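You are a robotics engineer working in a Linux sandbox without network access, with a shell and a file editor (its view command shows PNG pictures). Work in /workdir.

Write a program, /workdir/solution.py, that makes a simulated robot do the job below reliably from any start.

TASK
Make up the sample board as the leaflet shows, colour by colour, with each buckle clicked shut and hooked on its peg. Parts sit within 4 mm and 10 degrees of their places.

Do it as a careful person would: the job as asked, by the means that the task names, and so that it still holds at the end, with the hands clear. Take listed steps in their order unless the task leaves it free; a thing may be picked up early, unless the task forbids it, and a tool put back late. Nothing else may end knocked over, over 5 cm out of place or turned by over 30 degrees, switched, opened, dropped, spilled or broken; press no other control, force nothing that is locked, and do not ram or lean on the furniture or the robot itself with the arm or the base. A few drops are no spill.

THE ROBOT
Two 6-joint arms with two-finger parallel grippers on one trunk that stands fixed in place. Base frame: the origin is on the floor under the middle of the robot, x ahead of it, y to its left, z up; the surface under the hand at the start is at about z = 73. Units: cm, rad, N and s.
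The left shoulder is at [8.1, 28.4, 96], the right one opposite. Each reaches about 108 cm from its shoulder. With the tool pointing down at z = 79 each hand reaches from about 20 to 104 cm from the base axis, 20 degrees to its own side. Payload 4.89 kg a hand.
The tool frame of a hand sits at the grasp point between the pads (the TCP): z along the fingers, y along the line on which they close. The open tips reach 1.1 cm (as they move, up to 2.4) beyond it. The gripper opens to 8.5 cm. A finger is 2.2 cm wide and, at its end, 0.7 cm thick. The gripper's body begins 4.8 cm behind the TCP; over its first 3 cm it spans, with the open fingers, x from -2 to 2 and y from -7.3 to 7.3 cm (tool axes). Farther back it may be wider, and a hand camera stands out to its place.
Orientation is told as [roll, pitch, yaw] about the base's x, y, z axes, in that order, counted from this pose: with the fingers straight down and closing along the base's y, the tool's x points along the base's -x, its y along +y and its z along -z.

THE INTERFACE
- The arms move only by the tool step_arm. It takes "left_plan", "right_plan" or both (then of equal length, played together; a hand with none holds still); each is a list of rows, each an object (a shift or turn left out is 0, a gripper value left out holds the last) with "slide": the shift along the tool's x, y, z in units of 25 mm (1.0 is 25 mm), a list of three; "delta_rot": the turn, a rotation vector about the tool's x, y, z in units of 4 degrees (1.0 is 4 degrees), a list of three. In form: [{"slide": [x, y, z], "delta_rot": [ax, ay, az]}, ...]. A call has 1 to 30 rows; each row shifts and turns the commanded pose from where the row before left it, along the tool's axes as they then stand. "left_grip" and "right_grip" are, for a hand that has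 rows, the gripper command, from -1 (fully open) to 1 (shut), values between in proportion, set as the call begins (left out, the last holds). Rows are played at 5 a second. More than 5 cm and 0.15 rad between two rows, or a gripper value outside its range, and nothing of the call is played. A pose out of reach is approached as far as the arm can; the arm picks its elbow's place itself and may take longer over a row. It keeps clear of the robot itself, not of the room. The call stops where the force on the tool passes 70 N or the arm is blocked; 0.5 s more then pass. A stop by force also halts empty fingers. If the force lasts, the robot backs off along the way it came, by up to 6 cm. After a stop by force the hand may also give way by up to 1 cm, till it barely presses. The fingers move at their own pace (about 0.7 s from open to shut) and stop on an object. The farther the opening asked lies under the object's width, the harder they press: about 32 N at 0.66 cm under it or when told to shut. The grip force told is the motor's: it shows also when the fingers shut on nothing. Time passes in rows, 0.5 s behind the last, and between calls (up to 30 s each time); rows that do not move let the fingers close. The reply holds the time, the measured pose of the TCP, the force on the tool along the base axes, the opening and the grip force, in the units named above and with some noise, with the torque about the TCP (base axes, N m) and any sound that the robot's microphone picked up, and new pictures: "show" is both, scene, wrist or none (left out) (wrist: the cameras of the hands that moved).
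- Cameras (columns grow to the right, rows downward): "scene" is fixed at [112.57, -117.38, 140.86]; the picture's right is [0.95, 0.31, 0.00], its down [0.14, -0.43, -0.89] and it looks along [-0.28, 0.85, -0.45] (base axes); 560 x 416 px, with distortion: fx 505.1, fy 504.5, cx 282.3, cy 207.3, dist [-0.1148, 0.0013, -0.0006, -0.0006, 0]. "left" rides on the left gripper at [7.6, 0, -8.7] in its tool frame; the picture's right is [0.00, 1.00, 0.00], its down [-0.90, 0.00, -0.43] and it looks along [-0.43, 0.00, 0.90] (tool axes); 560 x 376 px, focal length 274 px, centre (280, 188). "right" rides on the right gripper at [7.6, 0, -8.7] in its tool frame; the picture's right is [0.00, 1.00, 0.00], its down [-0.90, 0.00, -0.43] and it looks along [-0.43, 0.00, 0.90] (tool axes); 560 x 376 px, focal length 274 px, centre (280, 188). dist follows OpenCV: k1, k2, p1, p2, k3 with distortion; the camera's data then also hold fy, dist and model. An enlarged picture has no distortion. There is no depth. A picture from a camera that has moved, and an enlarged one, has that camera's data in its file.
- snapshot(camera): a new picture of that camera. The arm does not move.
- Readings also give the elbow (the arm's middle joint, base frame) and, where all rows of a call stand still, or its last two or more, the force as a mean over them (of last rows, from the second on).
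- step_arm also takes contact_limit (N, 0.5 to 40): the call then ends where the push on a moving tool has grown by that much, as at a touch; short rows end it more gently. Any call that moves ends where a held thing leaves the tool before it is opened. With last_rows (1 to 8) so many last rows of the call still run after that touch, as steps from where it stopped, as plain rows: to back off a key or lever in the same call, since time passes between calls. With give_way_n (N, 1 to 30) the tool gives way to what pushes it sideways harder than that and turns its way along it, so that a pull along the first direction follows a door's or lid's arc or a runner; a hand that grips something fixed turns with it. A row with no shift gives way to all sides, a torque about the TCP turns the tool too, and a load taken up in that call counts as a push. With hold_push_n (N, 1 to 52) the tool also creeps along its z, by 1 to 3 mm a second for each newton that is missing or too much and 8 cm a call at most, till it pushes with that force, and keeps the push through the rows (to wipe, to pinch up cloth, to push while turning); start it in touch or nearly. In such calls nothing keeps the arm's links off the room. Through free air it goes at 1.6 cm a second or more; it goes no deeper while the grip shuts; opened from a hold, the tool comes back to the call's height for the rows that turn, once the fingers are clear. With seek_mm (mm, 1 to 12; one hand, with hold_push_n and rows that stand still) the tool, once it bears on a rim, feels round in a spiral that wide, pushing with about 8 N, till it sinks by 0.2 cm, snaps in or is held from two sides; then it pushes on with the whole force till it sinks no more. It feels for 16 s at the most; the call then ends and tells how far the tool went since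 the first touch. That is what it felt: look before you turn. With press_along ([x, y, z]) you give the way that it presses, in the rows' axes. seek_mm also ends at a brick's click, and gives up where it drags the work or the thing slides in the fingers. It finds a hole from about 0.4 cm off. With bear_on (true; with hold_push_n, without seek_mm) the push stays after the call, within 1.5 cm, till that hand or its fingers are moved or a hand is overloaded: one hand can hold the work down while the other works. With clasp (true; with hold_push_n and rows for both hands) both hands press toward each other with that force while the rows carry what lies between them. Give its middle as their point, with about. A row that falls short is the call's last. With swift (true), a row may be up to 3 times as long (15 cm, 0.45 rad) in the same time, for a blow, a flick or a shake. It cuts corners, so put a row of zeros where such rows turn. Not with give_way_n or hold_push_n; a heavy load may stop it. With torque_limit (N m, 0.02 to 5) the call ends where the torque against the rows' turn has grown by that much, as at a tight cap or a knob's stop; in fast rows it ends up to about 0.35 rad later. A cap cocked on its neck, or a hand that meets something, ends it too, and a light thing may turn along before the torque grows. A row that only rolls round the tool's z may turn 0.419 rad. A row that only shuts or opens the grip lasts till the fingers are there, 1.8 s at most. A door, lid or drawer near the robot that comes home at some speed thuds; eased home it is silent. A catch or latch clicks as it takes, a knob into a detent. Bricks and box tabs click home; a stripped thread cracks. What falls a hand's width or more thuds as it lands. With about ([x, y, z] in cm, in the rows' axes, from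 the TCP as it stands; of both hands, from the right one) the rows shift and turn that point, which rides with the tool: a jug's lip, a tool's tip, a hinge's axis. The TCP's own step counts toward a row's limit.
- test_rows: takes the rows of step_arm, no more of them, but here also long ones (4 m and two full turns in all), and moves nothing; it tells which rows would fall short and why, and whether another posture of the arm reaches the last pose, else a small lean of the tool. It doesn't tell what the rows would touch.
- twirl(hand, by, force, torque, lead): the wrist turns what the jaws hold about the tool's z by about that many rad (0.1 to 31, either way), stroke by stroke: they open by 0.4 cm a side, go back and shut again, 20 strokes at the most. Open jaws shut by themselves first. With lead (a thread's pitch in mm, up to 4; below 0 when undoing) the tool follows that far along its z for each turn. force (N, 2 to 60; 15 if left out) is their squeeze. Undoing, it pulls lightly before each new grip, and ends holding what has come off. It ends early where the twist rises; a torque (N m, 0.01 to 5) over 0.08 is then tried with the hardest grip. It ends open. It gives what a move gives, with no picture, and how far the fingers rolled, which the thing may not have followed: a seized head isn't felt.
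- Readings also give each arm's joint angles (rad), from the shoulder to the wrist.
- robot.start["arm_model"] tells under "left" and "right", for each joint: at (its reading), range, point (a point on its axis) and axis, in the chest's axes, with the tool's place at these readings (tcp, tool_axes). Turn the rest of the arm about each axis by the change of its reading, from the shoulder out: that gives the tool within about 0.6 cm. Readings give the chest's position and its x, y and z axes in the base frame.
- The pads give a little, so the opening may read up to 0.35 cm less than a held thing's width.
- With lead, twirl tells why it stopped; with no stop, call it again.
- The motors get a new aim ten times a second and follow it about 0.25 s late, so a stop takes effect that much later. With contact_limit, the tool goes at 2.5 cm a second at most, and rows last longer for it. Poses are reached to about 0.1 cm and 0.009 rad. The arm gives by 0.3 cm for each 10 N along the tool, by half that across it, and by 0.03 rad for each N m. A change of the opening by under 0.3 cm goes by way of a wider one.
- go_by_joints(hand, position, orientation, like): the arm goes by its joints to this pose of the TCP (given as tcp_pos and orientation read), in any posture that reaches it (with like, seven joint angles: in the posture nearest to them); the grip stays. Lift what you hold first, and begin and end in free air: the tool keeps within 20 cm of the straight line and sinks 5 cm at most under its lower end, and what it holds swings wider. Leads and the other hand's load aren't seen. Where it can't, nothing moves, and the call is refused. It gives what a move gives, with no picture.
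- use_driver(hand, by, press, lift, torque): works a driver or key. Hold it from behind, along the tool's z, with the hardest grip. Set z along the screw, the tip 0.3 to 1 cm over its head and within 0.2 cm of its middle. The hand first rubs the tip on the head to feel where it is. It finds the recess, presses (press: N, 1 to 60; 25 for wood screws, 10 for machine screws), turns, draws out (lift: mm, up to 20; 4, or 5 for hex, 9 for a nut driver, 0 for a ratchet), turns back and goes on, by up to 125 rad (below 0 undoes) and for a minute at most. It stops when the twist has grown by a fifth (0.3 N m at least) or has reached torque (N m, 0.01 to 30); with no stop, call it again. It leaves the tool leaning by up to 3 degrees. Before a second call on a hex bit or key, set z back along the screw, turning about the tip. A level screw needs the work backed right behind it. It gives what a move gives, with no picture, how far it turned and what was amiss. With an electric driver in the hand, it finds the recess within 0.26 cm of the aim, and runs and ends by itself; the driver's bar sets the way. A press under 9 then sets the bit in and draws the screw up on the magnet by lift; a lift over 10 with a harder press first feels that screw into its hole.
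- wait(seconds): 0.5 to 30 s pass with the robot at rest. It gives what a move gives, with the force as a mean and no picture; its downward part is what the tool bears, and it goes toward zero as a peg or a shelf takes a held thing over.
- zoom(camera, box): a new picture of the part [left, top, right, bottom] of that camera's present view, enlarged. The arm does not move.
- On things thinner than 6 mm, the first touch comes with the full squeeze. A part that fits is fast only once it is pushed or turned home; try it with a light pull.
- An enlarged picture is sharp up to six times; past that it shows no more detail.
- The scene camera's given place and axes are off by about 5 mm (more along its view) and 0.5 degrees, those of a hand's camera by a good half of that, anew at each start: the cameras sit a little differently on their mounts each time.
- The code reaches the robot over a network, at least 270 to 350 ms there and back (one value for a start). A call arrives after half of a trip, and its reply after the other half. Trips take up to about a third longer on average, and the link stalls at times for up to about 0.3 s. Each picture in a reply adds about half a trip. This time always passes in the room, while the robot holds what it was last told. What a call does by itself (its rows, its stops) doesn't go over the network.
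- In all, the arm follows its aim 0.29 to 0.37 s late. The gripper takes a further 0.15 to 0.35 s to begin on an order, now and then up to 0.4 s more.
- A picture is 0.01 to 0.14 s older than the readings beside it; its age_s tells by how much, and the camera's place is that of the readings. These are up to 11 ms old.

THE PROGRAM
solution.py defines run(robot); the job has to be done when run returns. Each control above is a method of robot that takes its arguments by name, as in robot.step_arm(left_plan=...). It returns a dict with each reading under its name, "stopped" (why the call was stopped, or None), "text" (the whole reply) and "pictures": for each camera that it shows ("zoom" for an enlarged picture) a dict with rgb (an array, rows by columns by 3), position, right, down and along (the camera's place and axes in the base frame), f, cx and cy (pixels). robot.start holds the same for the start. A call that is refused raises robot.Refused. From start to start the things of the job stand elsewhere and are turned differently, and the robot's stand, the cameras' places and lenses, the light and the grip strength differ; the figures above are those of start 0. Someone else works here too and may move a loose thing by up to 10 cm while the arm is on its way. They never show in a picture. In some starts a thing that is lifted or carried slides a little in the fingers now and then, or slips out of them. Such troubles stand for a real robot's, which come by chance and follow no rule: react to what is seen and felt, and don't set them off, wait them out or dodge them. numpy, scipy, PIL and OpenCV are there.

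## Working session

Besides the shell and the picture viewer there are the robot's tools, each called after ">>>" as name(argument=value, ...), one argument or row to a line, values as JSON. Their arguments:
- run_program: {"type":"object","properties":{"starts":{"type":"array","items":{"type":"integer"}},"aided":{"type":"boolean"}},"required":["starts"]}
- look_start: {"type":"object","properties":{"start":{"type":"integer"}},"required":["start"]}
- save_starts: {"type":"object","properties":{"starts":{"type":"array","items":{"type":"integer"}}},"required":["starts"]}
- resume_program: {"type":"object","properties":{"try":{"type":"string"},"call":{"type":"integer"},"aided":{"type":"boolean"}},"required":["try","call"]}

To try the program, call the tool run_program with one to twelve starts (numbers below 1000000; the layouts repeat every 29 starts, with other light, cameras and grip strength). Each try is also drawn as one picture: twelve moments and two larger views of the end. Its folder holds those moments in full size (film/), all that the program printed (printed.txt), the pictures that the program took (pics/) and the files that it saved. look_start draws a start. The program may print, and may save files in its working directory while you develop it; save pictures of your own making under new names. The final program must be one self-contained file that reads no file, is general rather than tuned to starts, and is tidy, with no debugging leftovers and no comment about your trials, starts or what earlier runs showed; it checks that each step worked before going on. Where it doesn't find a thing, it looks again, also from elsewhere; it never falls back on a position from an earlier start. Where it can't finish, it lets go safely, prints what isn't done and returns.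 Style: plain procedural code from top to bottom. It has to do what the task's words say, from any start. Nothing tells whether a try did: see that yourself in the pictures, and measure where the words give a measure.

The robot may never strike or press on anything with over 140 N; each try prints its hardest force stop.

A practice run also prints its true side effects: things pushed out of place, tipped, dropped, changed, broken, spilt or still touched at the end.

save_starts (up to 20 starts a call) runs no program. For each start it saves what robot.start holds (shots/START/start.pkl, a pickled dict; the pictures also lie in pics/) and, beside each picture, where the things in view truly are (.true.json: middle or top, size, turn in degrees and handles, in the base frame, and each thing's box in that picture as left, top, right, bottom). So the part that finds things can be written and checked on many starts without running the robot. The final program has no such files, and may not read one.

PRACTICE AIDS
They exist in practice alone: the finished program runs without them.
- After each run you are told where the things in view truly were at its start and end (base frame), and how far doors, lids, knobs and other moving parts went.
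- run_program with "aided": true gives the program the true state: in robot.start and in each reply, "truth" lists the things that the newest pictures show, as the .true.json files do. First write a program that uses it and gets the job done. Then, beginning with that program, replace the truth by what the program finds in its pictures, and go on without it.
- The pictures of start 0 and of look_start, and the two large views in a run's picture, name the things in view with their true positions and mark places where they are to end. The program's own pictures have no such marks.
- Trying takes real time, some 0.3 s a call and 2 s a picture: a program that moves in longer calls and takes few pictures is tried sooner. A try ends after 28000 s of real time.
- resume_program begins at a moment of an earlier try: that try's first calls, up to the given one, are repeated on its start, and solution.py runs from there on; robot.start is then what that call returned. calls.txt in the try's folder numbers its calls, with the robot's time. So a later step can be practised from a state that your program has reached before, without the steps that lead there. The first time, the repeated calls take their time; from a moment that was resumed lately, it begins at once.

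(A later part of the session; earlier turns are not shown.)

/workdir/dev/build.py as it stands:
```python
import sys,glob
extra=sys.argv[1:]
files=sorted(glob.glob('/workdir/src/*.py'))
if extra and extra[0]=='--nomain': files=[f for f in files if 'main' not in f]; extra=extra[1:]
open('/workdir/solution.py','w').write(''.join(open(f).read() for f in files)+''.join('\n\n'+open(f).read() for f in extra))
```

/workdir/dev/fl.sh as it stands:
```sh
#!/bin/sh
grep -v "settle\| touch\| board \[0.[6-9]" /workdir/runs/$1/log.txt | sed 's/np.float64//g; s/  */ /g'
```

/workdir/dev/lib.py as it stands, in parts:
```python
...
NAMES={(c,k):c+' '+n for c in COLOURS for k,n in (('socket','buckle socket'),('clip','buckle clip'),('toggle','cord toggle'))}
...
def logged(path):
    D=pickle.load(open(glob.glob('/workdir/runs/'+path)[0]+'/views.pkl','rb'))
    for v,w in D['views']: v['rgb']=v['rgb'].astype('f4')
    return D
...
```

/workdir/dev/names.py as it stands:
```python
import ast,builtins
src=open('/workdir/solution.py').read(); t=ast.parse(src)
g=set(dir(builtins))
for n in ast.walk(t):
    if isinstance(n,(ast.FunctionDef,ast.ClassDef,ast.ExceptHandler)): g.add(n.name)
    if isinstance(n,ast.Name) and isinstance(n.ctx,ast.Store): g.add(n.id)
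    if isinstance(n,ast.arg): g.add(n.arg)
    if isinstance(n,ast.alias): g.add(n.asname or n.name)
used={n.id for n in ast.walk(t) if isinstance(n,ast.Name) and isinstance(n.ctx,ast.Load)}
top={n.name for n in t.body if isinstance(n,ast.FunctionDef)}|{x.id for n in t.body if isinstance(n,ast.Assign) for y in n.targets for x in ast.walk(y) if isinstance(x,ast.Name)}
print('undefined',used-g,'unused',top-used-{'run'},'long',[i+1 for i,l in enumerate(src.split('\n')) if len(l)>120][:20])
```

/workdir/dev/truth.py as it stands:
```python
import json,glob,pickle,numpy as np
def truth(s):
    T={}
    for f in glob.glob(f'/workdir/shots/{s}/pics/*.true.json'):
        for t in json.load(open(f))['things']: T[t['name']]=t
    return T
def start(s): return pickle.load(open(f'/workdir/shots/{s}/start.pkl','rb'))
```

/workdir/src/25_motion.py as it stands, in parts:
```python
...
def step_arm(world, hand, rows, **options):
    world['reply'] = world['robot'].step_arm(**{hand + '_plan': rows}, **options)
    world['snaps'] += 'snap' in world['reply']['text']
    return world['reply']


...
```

>>> run_program(
  starts=[53,46,54,55,32,39,68,74],
  aided=true,
)

```text
start 53: the program ran to its end; ended at 1464 s after 723 calls; force stops 0; side effects: none; picture: runs/025_start53/film.png
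truly, at the start (base frame, cm): sample board middle [80.7, -7.8, 74.2], turned -42.0 degrees; red buckle socket middle [107.8, -33.2, 73.6], turned -5.0 degrees; red cord toggle middle [56.8, -14.3, 74.7], turned -116.0 degrees; yellow buckle socket middle [77.3, 17.0, 73.6], turned -41.0 degrees; yellow cord toggle middle [62.2, -16.4, 74.7], turned 162.0 degrees; green buckle socket middle [102.7, -23.5, 73.6], turned -33.0 degrees; green cord toggle middle [78.1, -24.4, 74.7], turned 107.0 degrees; black buckle socket middle [70.9, 10.7, 73.6], turned -35.0 degrees; black cord toggle middle [61.7, -11.0, 74.7], turned 137.0 degrees; blue sign middle [70.4, 27.3, 76.5], turned 21.0 degrees; red buckle clip middle [61.7, 1.7, 73.6], turned -45.0 degrees; yellow buckle clip middle [94.7, -27.3, 73.6], turned -35.0 degrees; green buckle clip middle [54.1, -3.1, 73.6], turned -59.0 degrees; black buckle clip middle [85.1, -37.4, 73.6], turned -88.0 degrees; sign rest middle [70.4, 27.3, 73.7], turned 21.0 degrees; green webbing roll middle [80.8, 34.8, 76.7], turned 45.0 degrees
truly, at the end (base frame, cm): sample board middle [80.9, -7.7, 74.2], turned -42.0 degrees; red buckle socket middle [72.8, -0.6, 74.9], turned -42.0 degrees; red cord toggle middle [75.9, 3.0, 75.9], turned -44.0 degrees; yellow buckle socket middle [78.1, -5.4, 74.9], turned -42.0 degrees; yellow cord toggle middle [81.3, -1.9, 75.9], turned -42.0 degrees; green buckle socket middle [83.5, -10.2, 74.9], turned -42.0 degrees; green cord toggle middle [86.7, -6.6, 75.9], turned -43.0 degrees; black buckle socket middle [88.8, -15.0, 74.8], turned -42.0 degrees; black cord toggle middle [92.0, -11.5, 75.9], turned -43.0 degrees; blue sign middle [86.0, -2.1, 77.2], turned 138.0 degrees;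 red buckle clip middle [71.4, -2.3, 74.9], turned -42.0 degrees; yellow buckle clip middle [76.6, -7.0, 74.9], turned -42.0 degrees; green buckle clip middle [82.0, -11.9, 74.9], turned -42.0 degrees; black buckle clip middle [87.3, -16.7, 74.8], turned -42.0 degrees
test drop
the yellow socket has slipped out of the fingers
test drop
the green clip has slipped out of the fingers
test drop
the yellow toggle has slipped out of the fingers
the yellow toggle is not where it should be
the yellow toggle is not where it should be
test drop
the blue sign has slipped out of the fingers
The board is made up.

start 46: the program ran to its end; ended at 1662 s after 798 calls; force stops 0; side effects: none; picture: runs/025_start46/film.png
truly, at the start (base frame, cm): sample board middle [87.0, -13.2, 74.2], turned -129.0 degrees; red buckle socket middle [108.6, -27.0, 73.6], turned -62.0 degrees; red cord toggle middle [66.0, -12.5, 74.7], turned 53.0 degrees; yellow buckle socket middle [71.9, 15.0, 73.6], turned -52.0 degrees; yellow cord toggle middle [99.8, -34.2, 74.7], turned -135.0 degrees; green buckle socket middle [104.3, -21.1, 73.6], turned -39.0 degrees; green cord toggle middle [85.0, 7.2, 74.7], turned -77.0 degrees; black buckle socket middle [62.8, 20.3, 73.6], turned -48.0 degrees; black cord toggle middle [56.5, -0.4, 74.7], turned 86.0 degrees; blue sign middle [71.8, 29.1, 76.5], turned 53.0 degrees; red buckle clip middle [65.9, -4.9, 73.6], turned -47.0 degrees; yellow buckle clip middle [97.7, -25.1, 73.6], turned -50.0 degrees; green buckle clip middle [62.4, 4.0, 73.6], turned -38.0 degrees; black buckle clip middle [90.2, -34.4, 73.6], turned -76.0 degrees; sign rest middle [71.8, 29.1, 73.7], turned 53.0 degrees; green webbing roll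 middle [84.4, 38.4, 76.7], turned 45.0 degrees
truly, at the end (base frame, cm): sample board middle [87.3, -13.4, 74.2], turned -129.0 degrees; red buckle socket middle [94.0, -4.8, 74.8], turned -130.0 degrees; red cord toggle middle [97.7, -7.9, 75.9], turned 47.0 degrees; yellow buckle socket middle [89.4, -10.4, 74.9], turned -127.0 degrees; yellow cord toggle middle [93.2, -13.5, 75.9], turned 51.0 degrees; green buckle socket middle [84.8, -16.1, 74.8], turned -129.0 degrees; green cord toggle middle [88.5, -19.0, 75.9], turned -129.0 degrees; black buckle socket middle [80.4, -21.6, 74.9], turned -129.0 degrees; black cord toggle middle [84.0, -24.6, 75.9], turned 51.0 degrees; blue sign middle [93.1, -18.2, 77.2], turned 51.0 degrees; red buckle clip middle [92.2, -3.3, 74.8], turned -130.0 degrees; yellow buckle clip middle [87.6, -9.1, 74.9], turned -127.0 degrees; green buckle clip middle [83.1, -14.7, 74.8], turned -129.0 degrees; black buckle clip middle [78.6, -20.2, 74.9], turned -129.0 degrees
test drop
the yellow socket has slipped out of the fingers
test drop
the yellow clip has slipped out of the fingers
stopped in row 14 (right hand): the held thing left the tool; the commanded pose is now the measured one
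the black toggle has slipped out of the fingers
stopped in row 10 (right hand): the held thing left the tool; the commanded pose is now the measured one
the yellow toggle has slipped out of the fingers
test drop
the red toggle has slipped out of the fingers
the red toggle does not go into its place
test drop
the blue sign has slipped out of the fingers
The board is made up.

start 54: the program ran to its end; ended at 1243 s after 596 calls; force stops 0; side effects: none; picture: runs/025_start54/film.png
truly, at the start (base frame, cm): sample board middle [76.4, -12.9, 74.2], turned -49.0 degrees; red buckle socket middle [101.3, -36.8, 73.6], turned -13.0 degrees; red cord toggle middle [75.4, -34.0, 74.7], turned -53.0 degrees; yellow buckle socket middle [65.3, 9.9, 73.6], turned -42.0 degrees; yellow cord toggle middle [80.8, 3.3, 74.7], turned -154.0 degrees; green buckle socket middle [102.6, -21.1, 73.6], turned -17.0 degrees; green cord toggle middle [64.6, -26.5, 74.7], turned -42.0 degrees; black buckle socket middle [47.4, 6.8, 73.6], turned -20.0 degrees; black cord toggle middle [65.1, 1.8, 74.7], turned 115.0 degrees; blue sign middle [69.1, 20.6, 76.5], turned 12.0 degrees; red buckle clip middle [57.6, -0.9, 73.6], turned -62.0 degrees; yellow buckle clip middle [90.8, -33.1, 73.6], turned -45.0 degrees; green buckle clip middle [50.6, -12.2, 73.6], turned -68.0 degrees; black buckle clip middle [82.8, -39.6, 73.6], turned -60.0 degrees; sign rest middle [69.1, 20.6, 73.7], turned 12.0 degrees; green webbing roll middle [77.3, 31.3, 76.7], turned 45.0 degrees
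truly, at the end (base frame, cm): sample board middle [76.6, -12.7, 74.2], turned -48.0 degrees; red buckle socket middle [69.3, -4.6, 74.8], turned -49.0 degrees; red cord toggle middle [72.9, -1.6, 75.9], turned -49.0 degrees; yellow buckle socket middle [74.2, -10.1, 74.9], turned -48.0 degrees; yellow cord toggle middle [77.8, -6.9, 75.9], turned 131.0 degrees; green buckle socket middle [78.9, -15.5, 74.9], turned -49.0 degrees; green cord toggle middle [82.4, -12.3, 75.9], turned -49.0 degrees; black buckle socket middle [83.7, -20.8, 74.9], turned -48.0 degrees; black cord toggle middle [87.2, -17.7, 75.9], turned -49.0 degrees; blue sign middle [84.3, -2.3, 73.2], turned -46.0 degrees; red buckle clip middle [67.6, -6.1, 74.8], turned -49.0 degrees; yellow buckle clip middle [72.5, -11.6, 74.9], turned -48.0 degrees; green buckle clip middle [77.2, -17.0, 74.9], turned -49.0 degrees; black buckle clip middle [82.0, -22.3, 74.9], turned -48.0 degrees
test drop
the black socket has slipped out of the fingers
test drop
the black clip has slipped out of the fingers
test drop
the yellow toggle has slipped out of the fingers
test drop
the blue sign has slipped out of the fingers
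no hand can take: blue sign
no hand can take: blue sign
Not done: blue sign

start 55: the program ran to its end; ended at 1164 s after 551 calls; force stops 0; side effects: none; picture: runs/025_start55/film.png
truly, at the start (base frame, cm): sample board middle [82.5, -8.8, 74.2], turned -38.0 degrees; red buckle socket middle [101.9, -37.6, 73.6], turned -53.0 degrees; red cord toggle middle [71.8, -20.2, 74.7], turned -21.0 degrees; yellow buckle socket middle [69.4, 12.1, 73.6], turned -43.0 degrees; yellow cord toggle middle [64.8, -14.3, 74.7], turned 46.0 degrees; green buckle socket middle [102.3, -21.3, 73.6], turned -72.0 degrees; green cord toggle middle [42.0, 4.9, 74.7], turned 145.0 degrees; black buckle socket middle [53.5, 12.7, 73.6], turned -41.0 degrees; black cord toggle middle [51.4, -9.5, 74.7], turned -166.0 degrees; blue sign middle [66.6, 23.3, 76.5], turned -6.0 degrees; red buckle clip middle [64.3, 3.0, 73.6], turned -26.0 degrees; yellow buckle clip middle [93.8, -28.1, 73.6], turned -16.0 degrees; green buckle clip middle [53.2, 0.7, 73.6], turned -55.0 degrees; black buckle clip middle [83.2, -36.3, 73.6], turned -55.0 degrees; sign rest middle [66.6, 23.3, 73.7], turned -6.0 degrees; green webbing roll middle [80.8, 34.8, 76.7], turned 45.0 degrees
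truly, at the end (base frame, cm): sample board middle [82.9, -8.5, 74.2], turned -38.0 degrees; red buckle socket middle [74.3, -2.1, 74.8], turned -37.0 degrees; red cord toggle middle [77.1, 1.7, 75.9], turned 144.0 degrees; yellow buckle socket middle [79.9, -6.5, 74.9], turned -37.0 degrees; yellow cord toggle middle [82.9, -2.6, 75.9], turned -38.0 degrees; green buckle socket middle [85.7, -10.8, 74.9], turned -37.0 degrees; green cord toggle middle [88.5, -7.0, 75.9], turned 142.0 degrees; black buckle socket middle [91.4, -15.2, 74.8], turned -37.0 degrees; black cord toggle middle [94.2, -11.5, 75.9], turned -38.0 degrees; blue sign middle [87.5, -2.5, 77.2], turned -38.0 degrees; red buckle clip middle [72.9, -3.8, 74.8], turned -37.0 degrees; yellow buckle clip middle [78.6, -8.2, 74.9], turned -37.0 degrees; green buckle clip middle [84.3, -12.6, 74.9], turned -37.0 degrees; black buckle clip middle [90.0, -17.0, 74.8], turned -37.0 degrees
test drop
the black socket has slipped out of the fingers
test drop
the yellow clip has slipped out of the fingers
test drop
the red toggle has slipped out of the fingers
test drop
the blue sign has slipped out of the fingers
The board is made up.

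start 32: the program ran to its end; ended at 1063 s after 504 calls; force stops 0; side effects: none; picture: runs/025_start32/film.png
truly, at the start (base frame, cm): sample board middle [74.5, 48.5, 74.2], turned 7.0 degrees; red buckle socket middle [106.8, 53.5, 73.6], turned 39.0 degrees; red cord toggle middle [70.7, 31.6, 74.7], turned -106.0 degrees; yellow buckle socket middle [52.3, 56.4, 73.6], turned -4.0 degrees; yellow cord toggle middle [51.9, 41.2, 74.7], turned 81.0 degrees; green buckle socket middle [96.8, 58.3, 73.6], turned 6.0 degrees; green cord toggle middle [39.6, 31.1, 74.7], turned 109.0 degrees; black buckle socket middle [37.1, 50.1, 73.6], turned 12.0 degrees; black cord toggle middle [47.8, 50.3, 74.7], turned -143.0 degrees; blue sign middle [41.9, 60.2, 76.5], turned 59.0 degrees; red buckle clip middle [53.8, 47.6, 73.6], turned -7.0 degrees; yellow buckle clip middle [95.4, 47.1, 73.6], turned 8.0 degrees; green buckle clip middle [50.5, 32.0, 73.6], turned 36.0 degrees; black buckle clip middle [98.0, 32.3, 73.6], turned 11.0 degrees; sign rest middle [41.9, 60.2, 73.7], turned 59.0 degrees; green webbing roll middle [42.5, 81.8, 76.7], turned 90.0 degrees
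truly, at the end (base frame, cm): sample board middle [74.5, 48.8, 74.2], turned 7.0 degrees; red buckle socket middle [63.9, 47.3, 74.8], turned 7.0 degrees; red cord toggle middle [63.2, 52.1, 75.9], turned -171.0 degrees; yellow buckle socket middle [70.9, 48.1, 74.9], turned 7.0 degrees; yellow cord toggle middle [70.3, 52.8, 75.9], turned -176.0 degrees; green buckle socket middle [78.2, 49.0, 74.9], turned 7.0 degrees; green cord toggle middle [77.6, 53.8, 75.9], turned -173.0 degrees; black buckle socket middle [85.3, 49.8, 74.8], turned 7.0 degrees; black cord toggle middle [84.7, 54.6, 75.9], turned -173.0 degrees; blue sign middle [73.5, 56.3, 77.2], turned 7.0 degrees; red buckle clip middle [64.2, 45.1, 74.8], turned 7.0 degrees; yellow buckle clip middle [71.2, 45.9, 74.9], turned 7.0 degrees; green buckle clip middle [78.4, 46.8, 74.9], turned 7.0 degrees; black buckle clip middle [85.5, 47.6, 74.8], turned 7.0 degrees; sign rest middle [41.9, 60.2, 73.7], turned 59.0 degrees
test drop
the yellow socket has slipped out of the fingers
test drop
the black clip has slipped out of the fingers
test drop
the red toggle has slipped out of the fingers
test drop
the blue sign has slipped out of the fingers
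The board is made up.

start 39: the program ran to its end; ended at 1434 s after 671 calls; force stops 0; side effects: none; picture: runs/025_start39/film.png
truly, at the start (base frame, cm): sample board middle [87.9, -7.5, 74.2], turned 141.0 degrees; red buckle socket middle [110.6, -30.8, 73.6], turned -42.0 degrees; red cord toggle middle [87.7, -36.9, 74.7], turned -170.0 degrees; yellow buckle socket middle [73.1, 9.8, 73.6], turned -29.0 degrees; yellow cord toggle middle [102.6, -40.0, 74.7], turned 78.0 degrees; green buckle socket middle [108.4, -17.3, 73.6], turned -17.0 degrees; green cord toggle middle [75.6, -22.6, 74.7], turned 65.0 degrees; black buckle socket middle [65.9, 13.8, 73.6], turned -5.0 degrees; black cord toggle middle [90.5, -30.2, 74.7], turned 122.0 degrees; blue sign middle [77.3, 22.1, 76.5], turned -8.0 degrees; red buckle clip middle [69.9, -11.6, 73.6], turned -49.0 degrees; yellow buckle clip middle [103.4, -27.0, 73.6], turned -23.0 degrees; green buckle clip middle [61.7, -1.9, 73.6], turned -31.0 degrees; black buckle clip middle [96.1, -35.9, 73.6], turned -34.0 degrees; green webbing roll middle [87.9, 34.8, 76.7], turned 45.0 degrees; sign rest middle [77.3, 22.1, 73.7], turned -8.0 degrees
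truly, at the end (base frame, cm): sample board middle [87.6, -7.8, 74.2], turned 141.0 degrees; red buckle socket middle [96.2, -14.5, 74.9], turned 140.0 degrees; red cord toggle middle [93.0, -18.2, 75.9], turned 139.0 degrees; yellow buckle socket middle [90.5, -10.0, 74.8], turned 141.0 degrees; yellow cord toggle middle [87.5, -13.7, 75.9], turned 140.0 degrees; green buckle socket middle [85.0, -5.4, 74.8], turned 141.0 degrees; green cord toggle middle [82.0, -9.1, 75.9], turned -38.0 degrees; black buckle socket middle [79.4, -0.9, 74.8], turned 141.0 degrees; black cord toggle middle [76.3, -4.6, 75.9], turned 140.0 degrees; blue sign middle [82.8, -13.6, 77.2], turned -39.0 degrees; red buckle clip middle [97.6, -12.8, 74.9], turned 140.0 degrees; yellow buckle clip middle [91.9, -8.3, 74.8], turned 141.0 degrees; green buckle clip middle [86.4, -3.6, 74.8], turned 141.0 degrees; black buckle clip middle [80.8, 0.9, 74.8], turned 141.0 degrees
test drop
the green socket has slipped out of the fingers
test drop
the green clip has slipped out of the fingers
test drop
the red toggle has slipped out of the fingers
test drop
the blue sign has slipped out of the fingers
The board is made up.

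start 68: the program ran to its end; ended at 1650 s after 730 calls; force stops 0; side effects: none; picture: runs/025_start68/film.png
truly, at the start (base frame, cm): sample board middle [87.9, -7.5, 74.2], turned 141.0 degrees; red buckle socket middle [110.6, -30.8, 73.6], turned -42.0 degrees; red cord toggle middle [87.7, -36.9, 74.7], turned -170.0 degrees; yellow buckle socket middle [73.1, 9.8, 73.6], turned -29.0 degrees; yellow cord toggle middle [102.6, -40.0, 74.7], turned 78.0 degrees; green buckle socket middle [108.4, -17.3, 73.6], turned -17.0 degrees; green cord toggle middle [75.6, -22.6, 74.7], turned 65.0 degrees; black buckle socket middle [65.9, 13.8, 73.6], turned -5.0 degrees; black cord toggle middle [90.5, -30.2, 74.7], turned 122.0 degrees; blue sign middle [77.3, 22.1, 76.5], turned -8.0 degrees; red buckle clip middle [69.9, -11.6, 73.6], turned -49.0 degrees; yellow buckle clip middle [103.4, -27.0, 73.6], turned -23.0 degrees; green buckle clip middle [61.7, -1.9, 73.6], turned -31.0 degrees; black buckle clip middle [96.1, -35.9, 73.6], turned -34.0 degrees; sign rest middle [77.3, 22.1, 73.7], turned -8.0 degrees; green webbing roll middle [87.9, 34.8, 76.7], turned 45.0 degrees
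truly, at the end (base frame, cm): sample board middle [87.5, -7.8, 74.2], turned 141.0 degrees; red buckle socket middle [96.0, -14.5, 74.9], turned 141.0 degrees; red cord toggle middle [93.0, -18.2, 75.9], turned 141.0 degrees; yellow buckle socket middle [90.4, -9.9, 74.9], turned 141.0 degrees; yellow cord toggle middle [87.4, -13.6, 75.9], turned 140.0 degrees; green buckle socket middle [84.9, -5.4, 74.9], turned 140.0 degrees; green cord toggle middle [81.9, -9.1, 75.9], turned -39.0 degrees; black buckle socket middle [79.3, -0.8, 74.8], turned 141.0 degrees; black cord toggle middle [76.2, -4.5, 75.9], turned -40.0 degrees; blue sign middle [82.7, -13.6, 77.2], turned -39.0 degrees; red buckle clip middle [97.4, -12.8, 74.9], turned 141.0 degrees; yellow buckle clip middle [91.8, -8.2, 74.9], turned 141.0 degrees; green buckle clip middle [86.3, -3.7, 74.9], turned 140.0 degrees; black buckle clip middle [80.7, 0.9, 74.8], turned 141.0 degrees
test drop
the black socket has slipped out of the fingers
test drop
the black clip has slipped out of the fingers
the black clip does not go into its place
the fingers did not close on the green toggle
test drop
the red toggle has slipped out of the fingers
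test drop
the blue sign has slipped out of the fingers
the blue sign lies otherwise than thought
The board is made up.

start 74: the program ran to its end; ended at 1413 s after 611 calls; force stops 0; side effects: none; picture: runs/025_start74/film.png
truly, at the start (base frame, cm): sample board middle [80.0, -9.9, 74.2], turned 140.0 degrees; red buckle socket middle [98.2, -38.7, 73.6], turned -19.0 degrees; red cord toggle middle [64.3, 2.7, 74.7], turned -29.0 degrees; yellow buckle socket middle [70.0, 10.3, 73.6], turned -68.0 degrees; yellow cord toggle middle [95.6, -20.8, 74.7], turned 71.0 degrees; green buckle socket middle [100.3, -25.1, 73.6], turned -39.0 degrees; green cord toggle middle [78.7, -27.1, 74.7], turned -50.0 degrees; black buckle socket middle [51.1, 8.6, 73.6], turned -33.0 degrees; black cord toggle middle [49.8, -7.9, 74.7], turned 131.0 degrees; blue sign middle [59.0, 18.6, 76.5], turned 22.0 degrees; red buckle clip middle [58.0, -11.4, 73.6], turned -70.0 degrees; yellow buckle clip middle [92.5, -32.1, 73.6], turned -33.0 degrees; green buckle clip middle [56.4, -0.5, 73.6], turned -50.0 degrees; black buckle clip middle [73.5, -34.8, 73.6], turned -69.0 degrees; sign rest middle [59.0, 18.6, 73.7], turned 22.0 degrees; green webbing roll middle [77.3, 31.3, 76.7], turned 45.0 degrees
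truly, at the end (base frame, cm): sample board middle [79.8, -10.1, 74.2], turned 141.0 degrees; red buckle socket middle [88.1, -16.8, 74.9], turned 141.0 degrees; red cord toggle middle [85.2, -20.5, 75.9], turned 139.0 degrees; yellow buckle socket middle [82.7, -12.2, 74.8], turned 141.0 degrees; yellow cord toggle middle [79.6, -15.9, 75.9], turned -39.0 degrees; green buckle socket middle [77.1, -7.6, 74.9], turned 140.0 degrees; green cord toggle middle [74.1, -11.4, 75.9], turned -40.0 degrees; black buckle socket middle [71.6, -3.1, 74.9], turned 142.0 degrees; black cord toggle middle [68.5, -6.8, 75.9], turned 148.0 degrees; blue sign middle [75.1, -16.0, 77.2], turned 141.0 degrees; red buckle clip middle [89.6, -15.0, 74.9], turned 141.0 degrees; yellow buckle clip middle [84.1, -10.5, 74.8], turned 141.0 degrees; green buckle clip middle [78.5, -5.9, 74.9], turned 140.0 degrees; black buckle clip middle [73.0, -1.3, 74.9], turned 142.0 degrees
test drop
the yellow socket has slipped out of the fingers
test drop
the black clip has slipped out of the fingers
test drop
the green toggle has slipped out of the fingers
test drop
the blue sign has slipped out of the fingers
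the fingers did not close on the blue sign
The board is made up.
```

```bash
cd /workdir; dev/fl.sh 025_start74 | grep -A9 "PLAN ('black toggle'" | cut -c1-170; dev/fl.sh 025_start74 | grep -A40 "DROP blue" | cut -c1-170 | head -24;  echo; dev/fl.sh 025_start68 | grep -B4 -A9 "did not close" | cut -c1-170; echo;  dev/fl.sh 025_start53 | grep -A18 "DROP yellow toggle" | cut -c1-170
```

```text
 808.5 c349 v56 PLAN ('black toggle', 'right', 'cost 0.3 lean 0', False) 2.4s
 820.0 c354 v57 part black toggle [0.96] moved [-0.01 0.01] err [ 0.03 0.05 -0. ] yaw 1 tilt 0/0
 837.7 c363 v58 grip err [ 0.09 -0.02 0.09] yaw 1 tilt 0/0
 845.6 c366 v58 fit_in True [-0.02 0.02 0.03]
 854.9 c372 v59 confirm black toggle [0.94] err [0.06 0.05 0.01] yaw 2 tilt 0/0
 854.9 c372 v59 SEATED black toggle [-0. -0.05] -178.8
 854.9 c372 v59 PLAN None 0.0s
 854.9 c372 v59 PLAN ('red toggle', 'right', 'cost 0.3 lean 0', False) 1.5s
 864.0 c377 v60 part red toggle [0.97] moved [-0.13 -0.05] err [ 0. 0.04 -0. ] yaw 1 tilt 0/0
 883.3 c385 v61 grip err [-0.01 0.01 0.04] yaw 2 tilt 0/0
1216.4 c535 v80 DROP blue sign 0.63 [10.71 0.29 12.08]
1216.4 c535 v80 TROUBLE hover test drop
1221.9 c539 v81 scan ['blue sign err [ 0.38 0.08 -1.4 ] yaw 2 tilt 86/90']
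1233.3 c545 v83 confirm blue sign [0.56, 0.46, 'A0.76'] err [ 0.09 -0.03 0.05] yaw 0 tilt 86/85
1233.3 c545 v83 PLAN None 0.0s
1233.3 c545 v83 PLAN ('blue sign', 'right', 'cost 0.0 lean 90', False) 1.4s
1254.1 c551 v84 part blue sign [0.72] moved [0.06 0.02] err [ 0.12 -0.01 0.05] yaw -0 tilt 86/85
1258.4 c553 v84 ! stopped in row 1 (right hand): the held thing left the tool; the commanded pose is now the measured one [array([-1.5, -0.2, 7. ])]
1268.3 c557 v84 TROUBLE pick the fingers did not close on the blue sign
1273.2 c560 v85 scan ['blue sign err [ 0.12 -0.12 -1.4 ] yaw 0 tilt 90/90']
1285.0 c566 v87 confirm blue sign [0.35, 0.54, 'A0.79'] err [ 0.03 -0.06 -0.07] yaw 0 tilt 90/89
1285.0 c566 v87 PLAN None 0.0s
1285.0 c566 v87 PLAN ('blue sign', 'right', 'cost 0.0 lean 90', False) 4.2s
1299.1 c571 v88 part blue sign [0.76] moved [0.08 0. ] err [ 0.11 -0.06 -0.07] yaw 0 tilt 90/89
1346.8 c588 v88 HANDOVER to left [49.08 -2.25 84.98]
1364.7 c593 v89 grip err [-0.04 0.04 -0.03] yaw -1 tilt 1/0
1372.9 c596 v89 fit_in True [-0.01 0.04 0.02]
1400.0 c607 v91 confirm blue sign [0.78, 0.79, 'A0.78'] err [-0.05 0.08 -0.15] yaw -1 tilt 0/1
1400.0 c607 v91 SEATED blue sign [-0.07 0.02] -0.4
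1406.2 c610 v92 INSPECT [0.93, 0.6, 0.8, 0.65, 0.65, 0.91, 0.9, 0.92, 0.81, 0.93, 0.82, 0.88, 0.76] []
1413.2 c611 v92 END 
red socket [0.13 0.17 0.04] yaw 0 tilt 90 
yellow socket [ 0.02 -0.01 -0.06] yaw 0 tilt 90 
green socket [ 0.07 -0.06 0.04] yaw -1 tilt 90 

1088.0 c476 v67 confirm green toggle [0.97] err [ 0.09 0.01 -0. ] yaw -1 tilt 0/0
1088.0 c476 v67 PLAN None 0.0s
1088.0 c476 v67 PLAN ('green toggle', 'right', 'cost 0.3 lean 0', False) 1.7s
1098.1 c481 v68 part green toggle [0.97] moved [-0.09 -0.01] err [-0. -0. -0.] yaw -1 tilt 0/0
1112.9 c488 v68 TROUBLE pick the fingers did not close on the green toggle
1117.1 c491 v69 scan ['green toggle err [ 0.02 0.05 -0. ] yaw -69 tilt 0/0']
1122.1 c494 v70 confirm green toggle [0.97] err [ 0.12 0.06 -0. ] yaw -1 tilt 0/0
1122.1 c494 v70 PLAN None 0.0s
1122.1 c494 v70 PLAN ('green toggle', 'right', 'cost 0.3 lean 0', False) 1.9s
1132.1 c499 v71 part green toggle [0.94] moved [-0.07 -0.03] err [ 0.05 0.03 -0. ] yaw -1 tilt 0/0
1149.4 c507 v72 grip err [-0.06 -0.04 0.04] yaw -0 tilt 0/0
1159.4 c511 v72 fit_in True [ 0.01 0.02 -0.02]
1174.7 c518 v73 confirm green toggle [0.88] err [0.03 0.03 0.01] yaw -1 tilt 0/0
1174.7 c518 v73 SEATED green toggle [-0. -0.13] 179.5

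 872.5 c444 v62 DROP yellow toggle 0.84 [-3.94 2.38 5.97]
 872.5 c444 v62 TROUBLE hover test drop
 882.0 c451 v64 scan ['yellow toggle err [ 0.94 0.49 -1.29] yaw 68 tilt 0/0']
 892.5 c457 v66 confirm yellow toggle [0.35, 0.19] LOST
 909.0 c466 v69 scan ['yellow toggle err [-4.19 -4.6 -0.74] yaw -63 tilt 0/90']
 932.9 c478 v73 confirm yellow toggle [0.54, 0.41, 0.55, 0.51, 'A0.47', 0.34, 0.0, 'A0.42', 0.47, 0.47, 'A0.45'] LOST
 951.9 c485 v75 scan ['yellow toggle err [-4.22 -2.91 -0.74] yaw -67 tilt 0/90']
 976.1 c497 v79 confirm yellow toggle [0.7, 0.68, 0.2, 0.24, 'A0.45', 0.7, 0.7, 'A0.50', 0.4, 0.42, 'A0.56'] err [-3.67 -3.66 -1.69] yaw -64 tilt 0/84
 976.1 c497 v79 PLAN ('yellow toggle', 'right', 'cost 6.4 lean 135', array([60.12, 4.54])) 2.1s
 998.2 c504 v80 TROUBLE check_part the yellow toggle is not where it should be
1008.6 c510 v82 scan ['yellow toggle err [ 1.18 0.67 -1.29] yaw 68 tilt 0/0']
1014.8 c513 v83 confirm yellow toggle [0.0] LOST
1030.2 c522 v86 scan ['yellow toggle err [-2.51 -1.67 0.01] yaw 68 tilt 0/0']
1041.5 c528 v88 confirm yellow toggle [0.26, 0.0] LOST
1061.9 c535 v90 scan ['yellow toggle err [-4.25 -2.85 -0.74] yaw -66 tilt 0/90']
1085.9 c547 v94 confirm yellow toggle [0.68, 0.61, 0.18, 0.22, 'A0.45', 0.67, 0.68, 'A0.50', 0.58, 0.34, 'A0.57'] err [-3.68 -3.69 -1.7 ] yaw -64 tilt 0/83
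1085.9 c547 v94 PLAN ('yellow toggle', 'right', 'cost 6.4 lean 135', array([60.12, 4.54])) 2.1s
1107.7 c554 v95 TROUBLE check_part the yellow toggle is not where it should be
1119.3 c560 v97 scan ['yellow toggle err [0.05 0.03 0.01] yaw 68 tilt 0/0']
```

```bash
cd /workdir; sed -n '480,489p' runs/025_start68/calls.txt | cut -c1-220; python3 - <<'E'
import sys; sys.path.insert(0,'/workdir/dev')
from lib import *
V=logged('025_start74')['views']
print([(i,v['truth'][NAMES['black','toggle']]['yaw']) for i,(v,w) in enumerate(V) if i>57 and NAMES['black','toggle'] in v['truth']])
E
```

```text
480 1098.1 s step_arm
481 1098.5 s zoom
482 1102.6 s step_arm
483 1104.2 s step_arm
484 1106.0 s step_arm
485 1107.4 s step_arm
486 1109.0 s step_arm
487 1110.5 s step_arm
488 1112.9 s step_arm
489 1115.8 s step_arm
[(58, 140.0), (59, 140.0), (60, 140.0), (61, 140.0), (62, 140.0), (63, 140.0), (64, 140.0), (65, 140.0), (66, 140.0), (67, 140.0), (68, 140.0), (69, 140.0), (70, 140.0), (71, 140.0), (72, 140.0), (73, 140.0), (74, 140.0), (75, 140.0), (76, 140.0), (77, 140.0), (78, 140.0), (79, 140.0), (80, 140.0), (81, 142.0), (82, 142.0), (83, 142.0), (84, 142.0), (85, 148.0), (86, 148.0), (87, 148.0), (88, 148.0), (89, 148.0), (90, 148.0), (91, 148.0), (92, 148.0)]
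```

```bash
cd /workdir; cat > solution.py <<'E'
def run(robot):
    print(robot.start['text'][:900])
    for _ in range(2):
        r=robot.step_arm(right_plan=[{},{}]); print(r['clock'], r['right_gripper_width'], r['right_finger_force'])
E
```

```text
(no output)
```

>>> resume_program(
  try="025_start68",
  call=484,
)

```text
start 68: the program ran to its end; ended at 1109 s after 2 calls; force stops 0; side effects: none; picture: runs/026_start68/film.png
truly, at the start (base frame, cm): sample board middle [87.9, -7.5, 74.2], turned 141.0 degrees; red buckle socket middle [110.6, -30.8, 73.6], turned -42.0 degrees; red cord toggle middle [87.7, -36.9, 74.7], turned -170.0 degrees; yellow buckle socket middle [73.1, 9.8, 73.6], turned -29.0 degrees; yellow cord toggle middle [102.6, -40.0, 74.7], turned 78.0 degrees; green buckle socket middle [108.4, -17.3, 73.6], turned -17.0 degrees; green cord toggle middle [75.6, -22.6, 74.7], turned 65.0 degrees; black buckle socket middle [65.9, 13.8, 73.6], turned -5.0 degrees; black cord toggle middle [90.5, -30.2, 74.7], turned 122.0 degrees; blue sign middle [77.3, 22.1, 76.5], turned -8.0 degrees; red buckle clip middle [69.9, -11.6, 73.6], turned -49.0 degrees; yellow buckle clip middle [103.4, -27.0, 73.6], turned -23.0 degrees; green buckle clip middle [61.7, -1.9, 73.6], turned -31.0 degrees; black buckle clip middle [96.1, -35.9, 73.6], turned -34.0 degrees; sign rest middle [77.3, 22.1, 73.7], turned -8.0 degrees; green webbing roll middle [87.9, 34.8, 76.7], turned 45.0 degrees
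truly, at the end (base frame, cm): sample board middle [87.5, -7.8, 74.2], turned 141.0 degrees; red buckle socket middle [96.0, -14.5, 74.9], turned 141.0 degrees; red cord toggle middle [87.7, -36.9, 74.7], turned -170.0 degrees; yellow buckle socket middle [90.4, -9.9, 74.9], turned 141.0 degrees; yellow cord toggle middle [102.6, -40.0, 74.7], turned 78.0 degrees; green buckle socket middle [84.9, -5.4, 74.9], turned 140.0 degrees; green cord toggle middle [70.6, -16.2, 74.7], turned 69.0 degrees; black buckle socket middle [79.3, -0.8, 74.8], turned 141.0 degrees; black cord toggle middle [90.5, -30.2, 74.7], turned 122.0 degrees; blue sign middle [77.3, 22.1, 76.5], turned -8.0 degrees; red buckle clip middle [97.4, -12.8, 74.9], turned 141.0 degrees; yellow buckle clip middle [91.8, -8.2, 74.9], turned 141.0 degrees; green buckle clip middle [86.4, -3.7, 74.9], turned 140.0 degrees; black buckle clip middle [80.7, 0.9, 74.8], turned 141.0 degrees; sample board leaflet middle [109.1, 5.4, 86.3], turned -43.0 degrees; sign rest middle [77.3, 22.1, 73.7], turned -8.0 degrees
clock: 1106.0
left_tcp_pos: [39.88, 50.67, 111.13]
left_orientation: [0.004, 0.002, 0.25]
left_contact_force: [-0.3, -0.6, 0.5]
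left_mean force: [0.06, -0.03, -0.05]
left_torque: [-0.01, -0.04, -0.02]
left_gripper_width: 5.62
left_finger_force: 0.1
left_joint angles: [-0.641, -0.407, 0.0, 1.97, 1.562, 1.574, -0.391]
left_elbow: [-7.15, 31.35, 135.09]
right_tcp_pos: [75.58, -22.61, 76.93]
right_orientation: [-0.003, -0.005, -0.447]
right_contact_force: [0.7, -0.2, -1.4]
right_mean force: [-0.14, -0.03, 0.08]
right_torque: [0.02, 0.01, -0.01]
right_gripper_width: 0.01
right_finger_force: 28.8
right_joint angles: [0.087, 0.798, 0.0, 1.45, 2.251, 1.578, 0.534]
right_elbow: [36.19, -38.47, 125.82]
right joints allow a turn about the tool's z of: [2.443, -3.491]
chest position: [-0.01, 0.01, 96.0]
chest axes: [[1.0, 0.0, 0.0], [0.0, 1.0, 0.0], [0.0, 0.0, 1.0]]
1107.4 0.01 29.1
1108.8 0.01 29.3
```

```bash
cd /workdir; python3 dev/build.py && python3 dev/names.py; wc -l solution.py; cp solution.py dev/solution_027.py; rm -rf /tmp/src_027; cp -r src /tmp/src_027; cat dev/endcheck.py
```

```text
undefined set() unused set() long []
1922 solution.py
import sys, numpy as np
# rows: start, board, then per colour socket, toggle, clip ; sign
COL = (np.arange(4) - 1.5) * 7.2
def check(name, board, sockets, toggles, clips, sign):
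    bx, by, bz, ba = board
    c, s = np.cos(np.radians(ba)), np.sin(np.radians(ba))
    def loc(p): 
        dx, dy = p[0]-bx, p[1]-by
        return np.array([c*dx+s*dy, -s*dx+c*dy, p[2]])
    worst, ang, shut = 0, 0, []
    for k in range(4):
        for p, y, z, mod in ((sockets[k], -0.2, 74.85, 360), (toggles[k], 4.623, 75.9, 180), (clips[k], -2.4, 74.85, 360)):
            worst = max(worst, np.linalg.norm(loc(p) - [COL[k], y, z]))
            ang = max(ang, abs((p[3]-ba+mod/2) % mod - mod/2))
        shut.append(np.hypot(sockets[k][0]-clips[k][0], sockets[k][1]-clips[k][1]))
    sg = np.linalg.norm(loc(sign) - [0, 7.59, 77.2]); sa = abs((sign[3]-ba+90) % 180 - 90)
    print(name, 'worst %.2f cm %d deg; sign %.2f cm %d deg; clip-socket' % (worst, ang, sg, sa), np.round(shut, 2))
for line in open(sys.argv[1]):
    v = [float(t) for t in line.replace(',', ' ').split()]
    if not v: continue
    q = np.array(v[1:]).reshape(-1, 4)
    check(int(v[0]), q[0], q[1:9:2], q[2:9:2], q[10:14], q[9])
```

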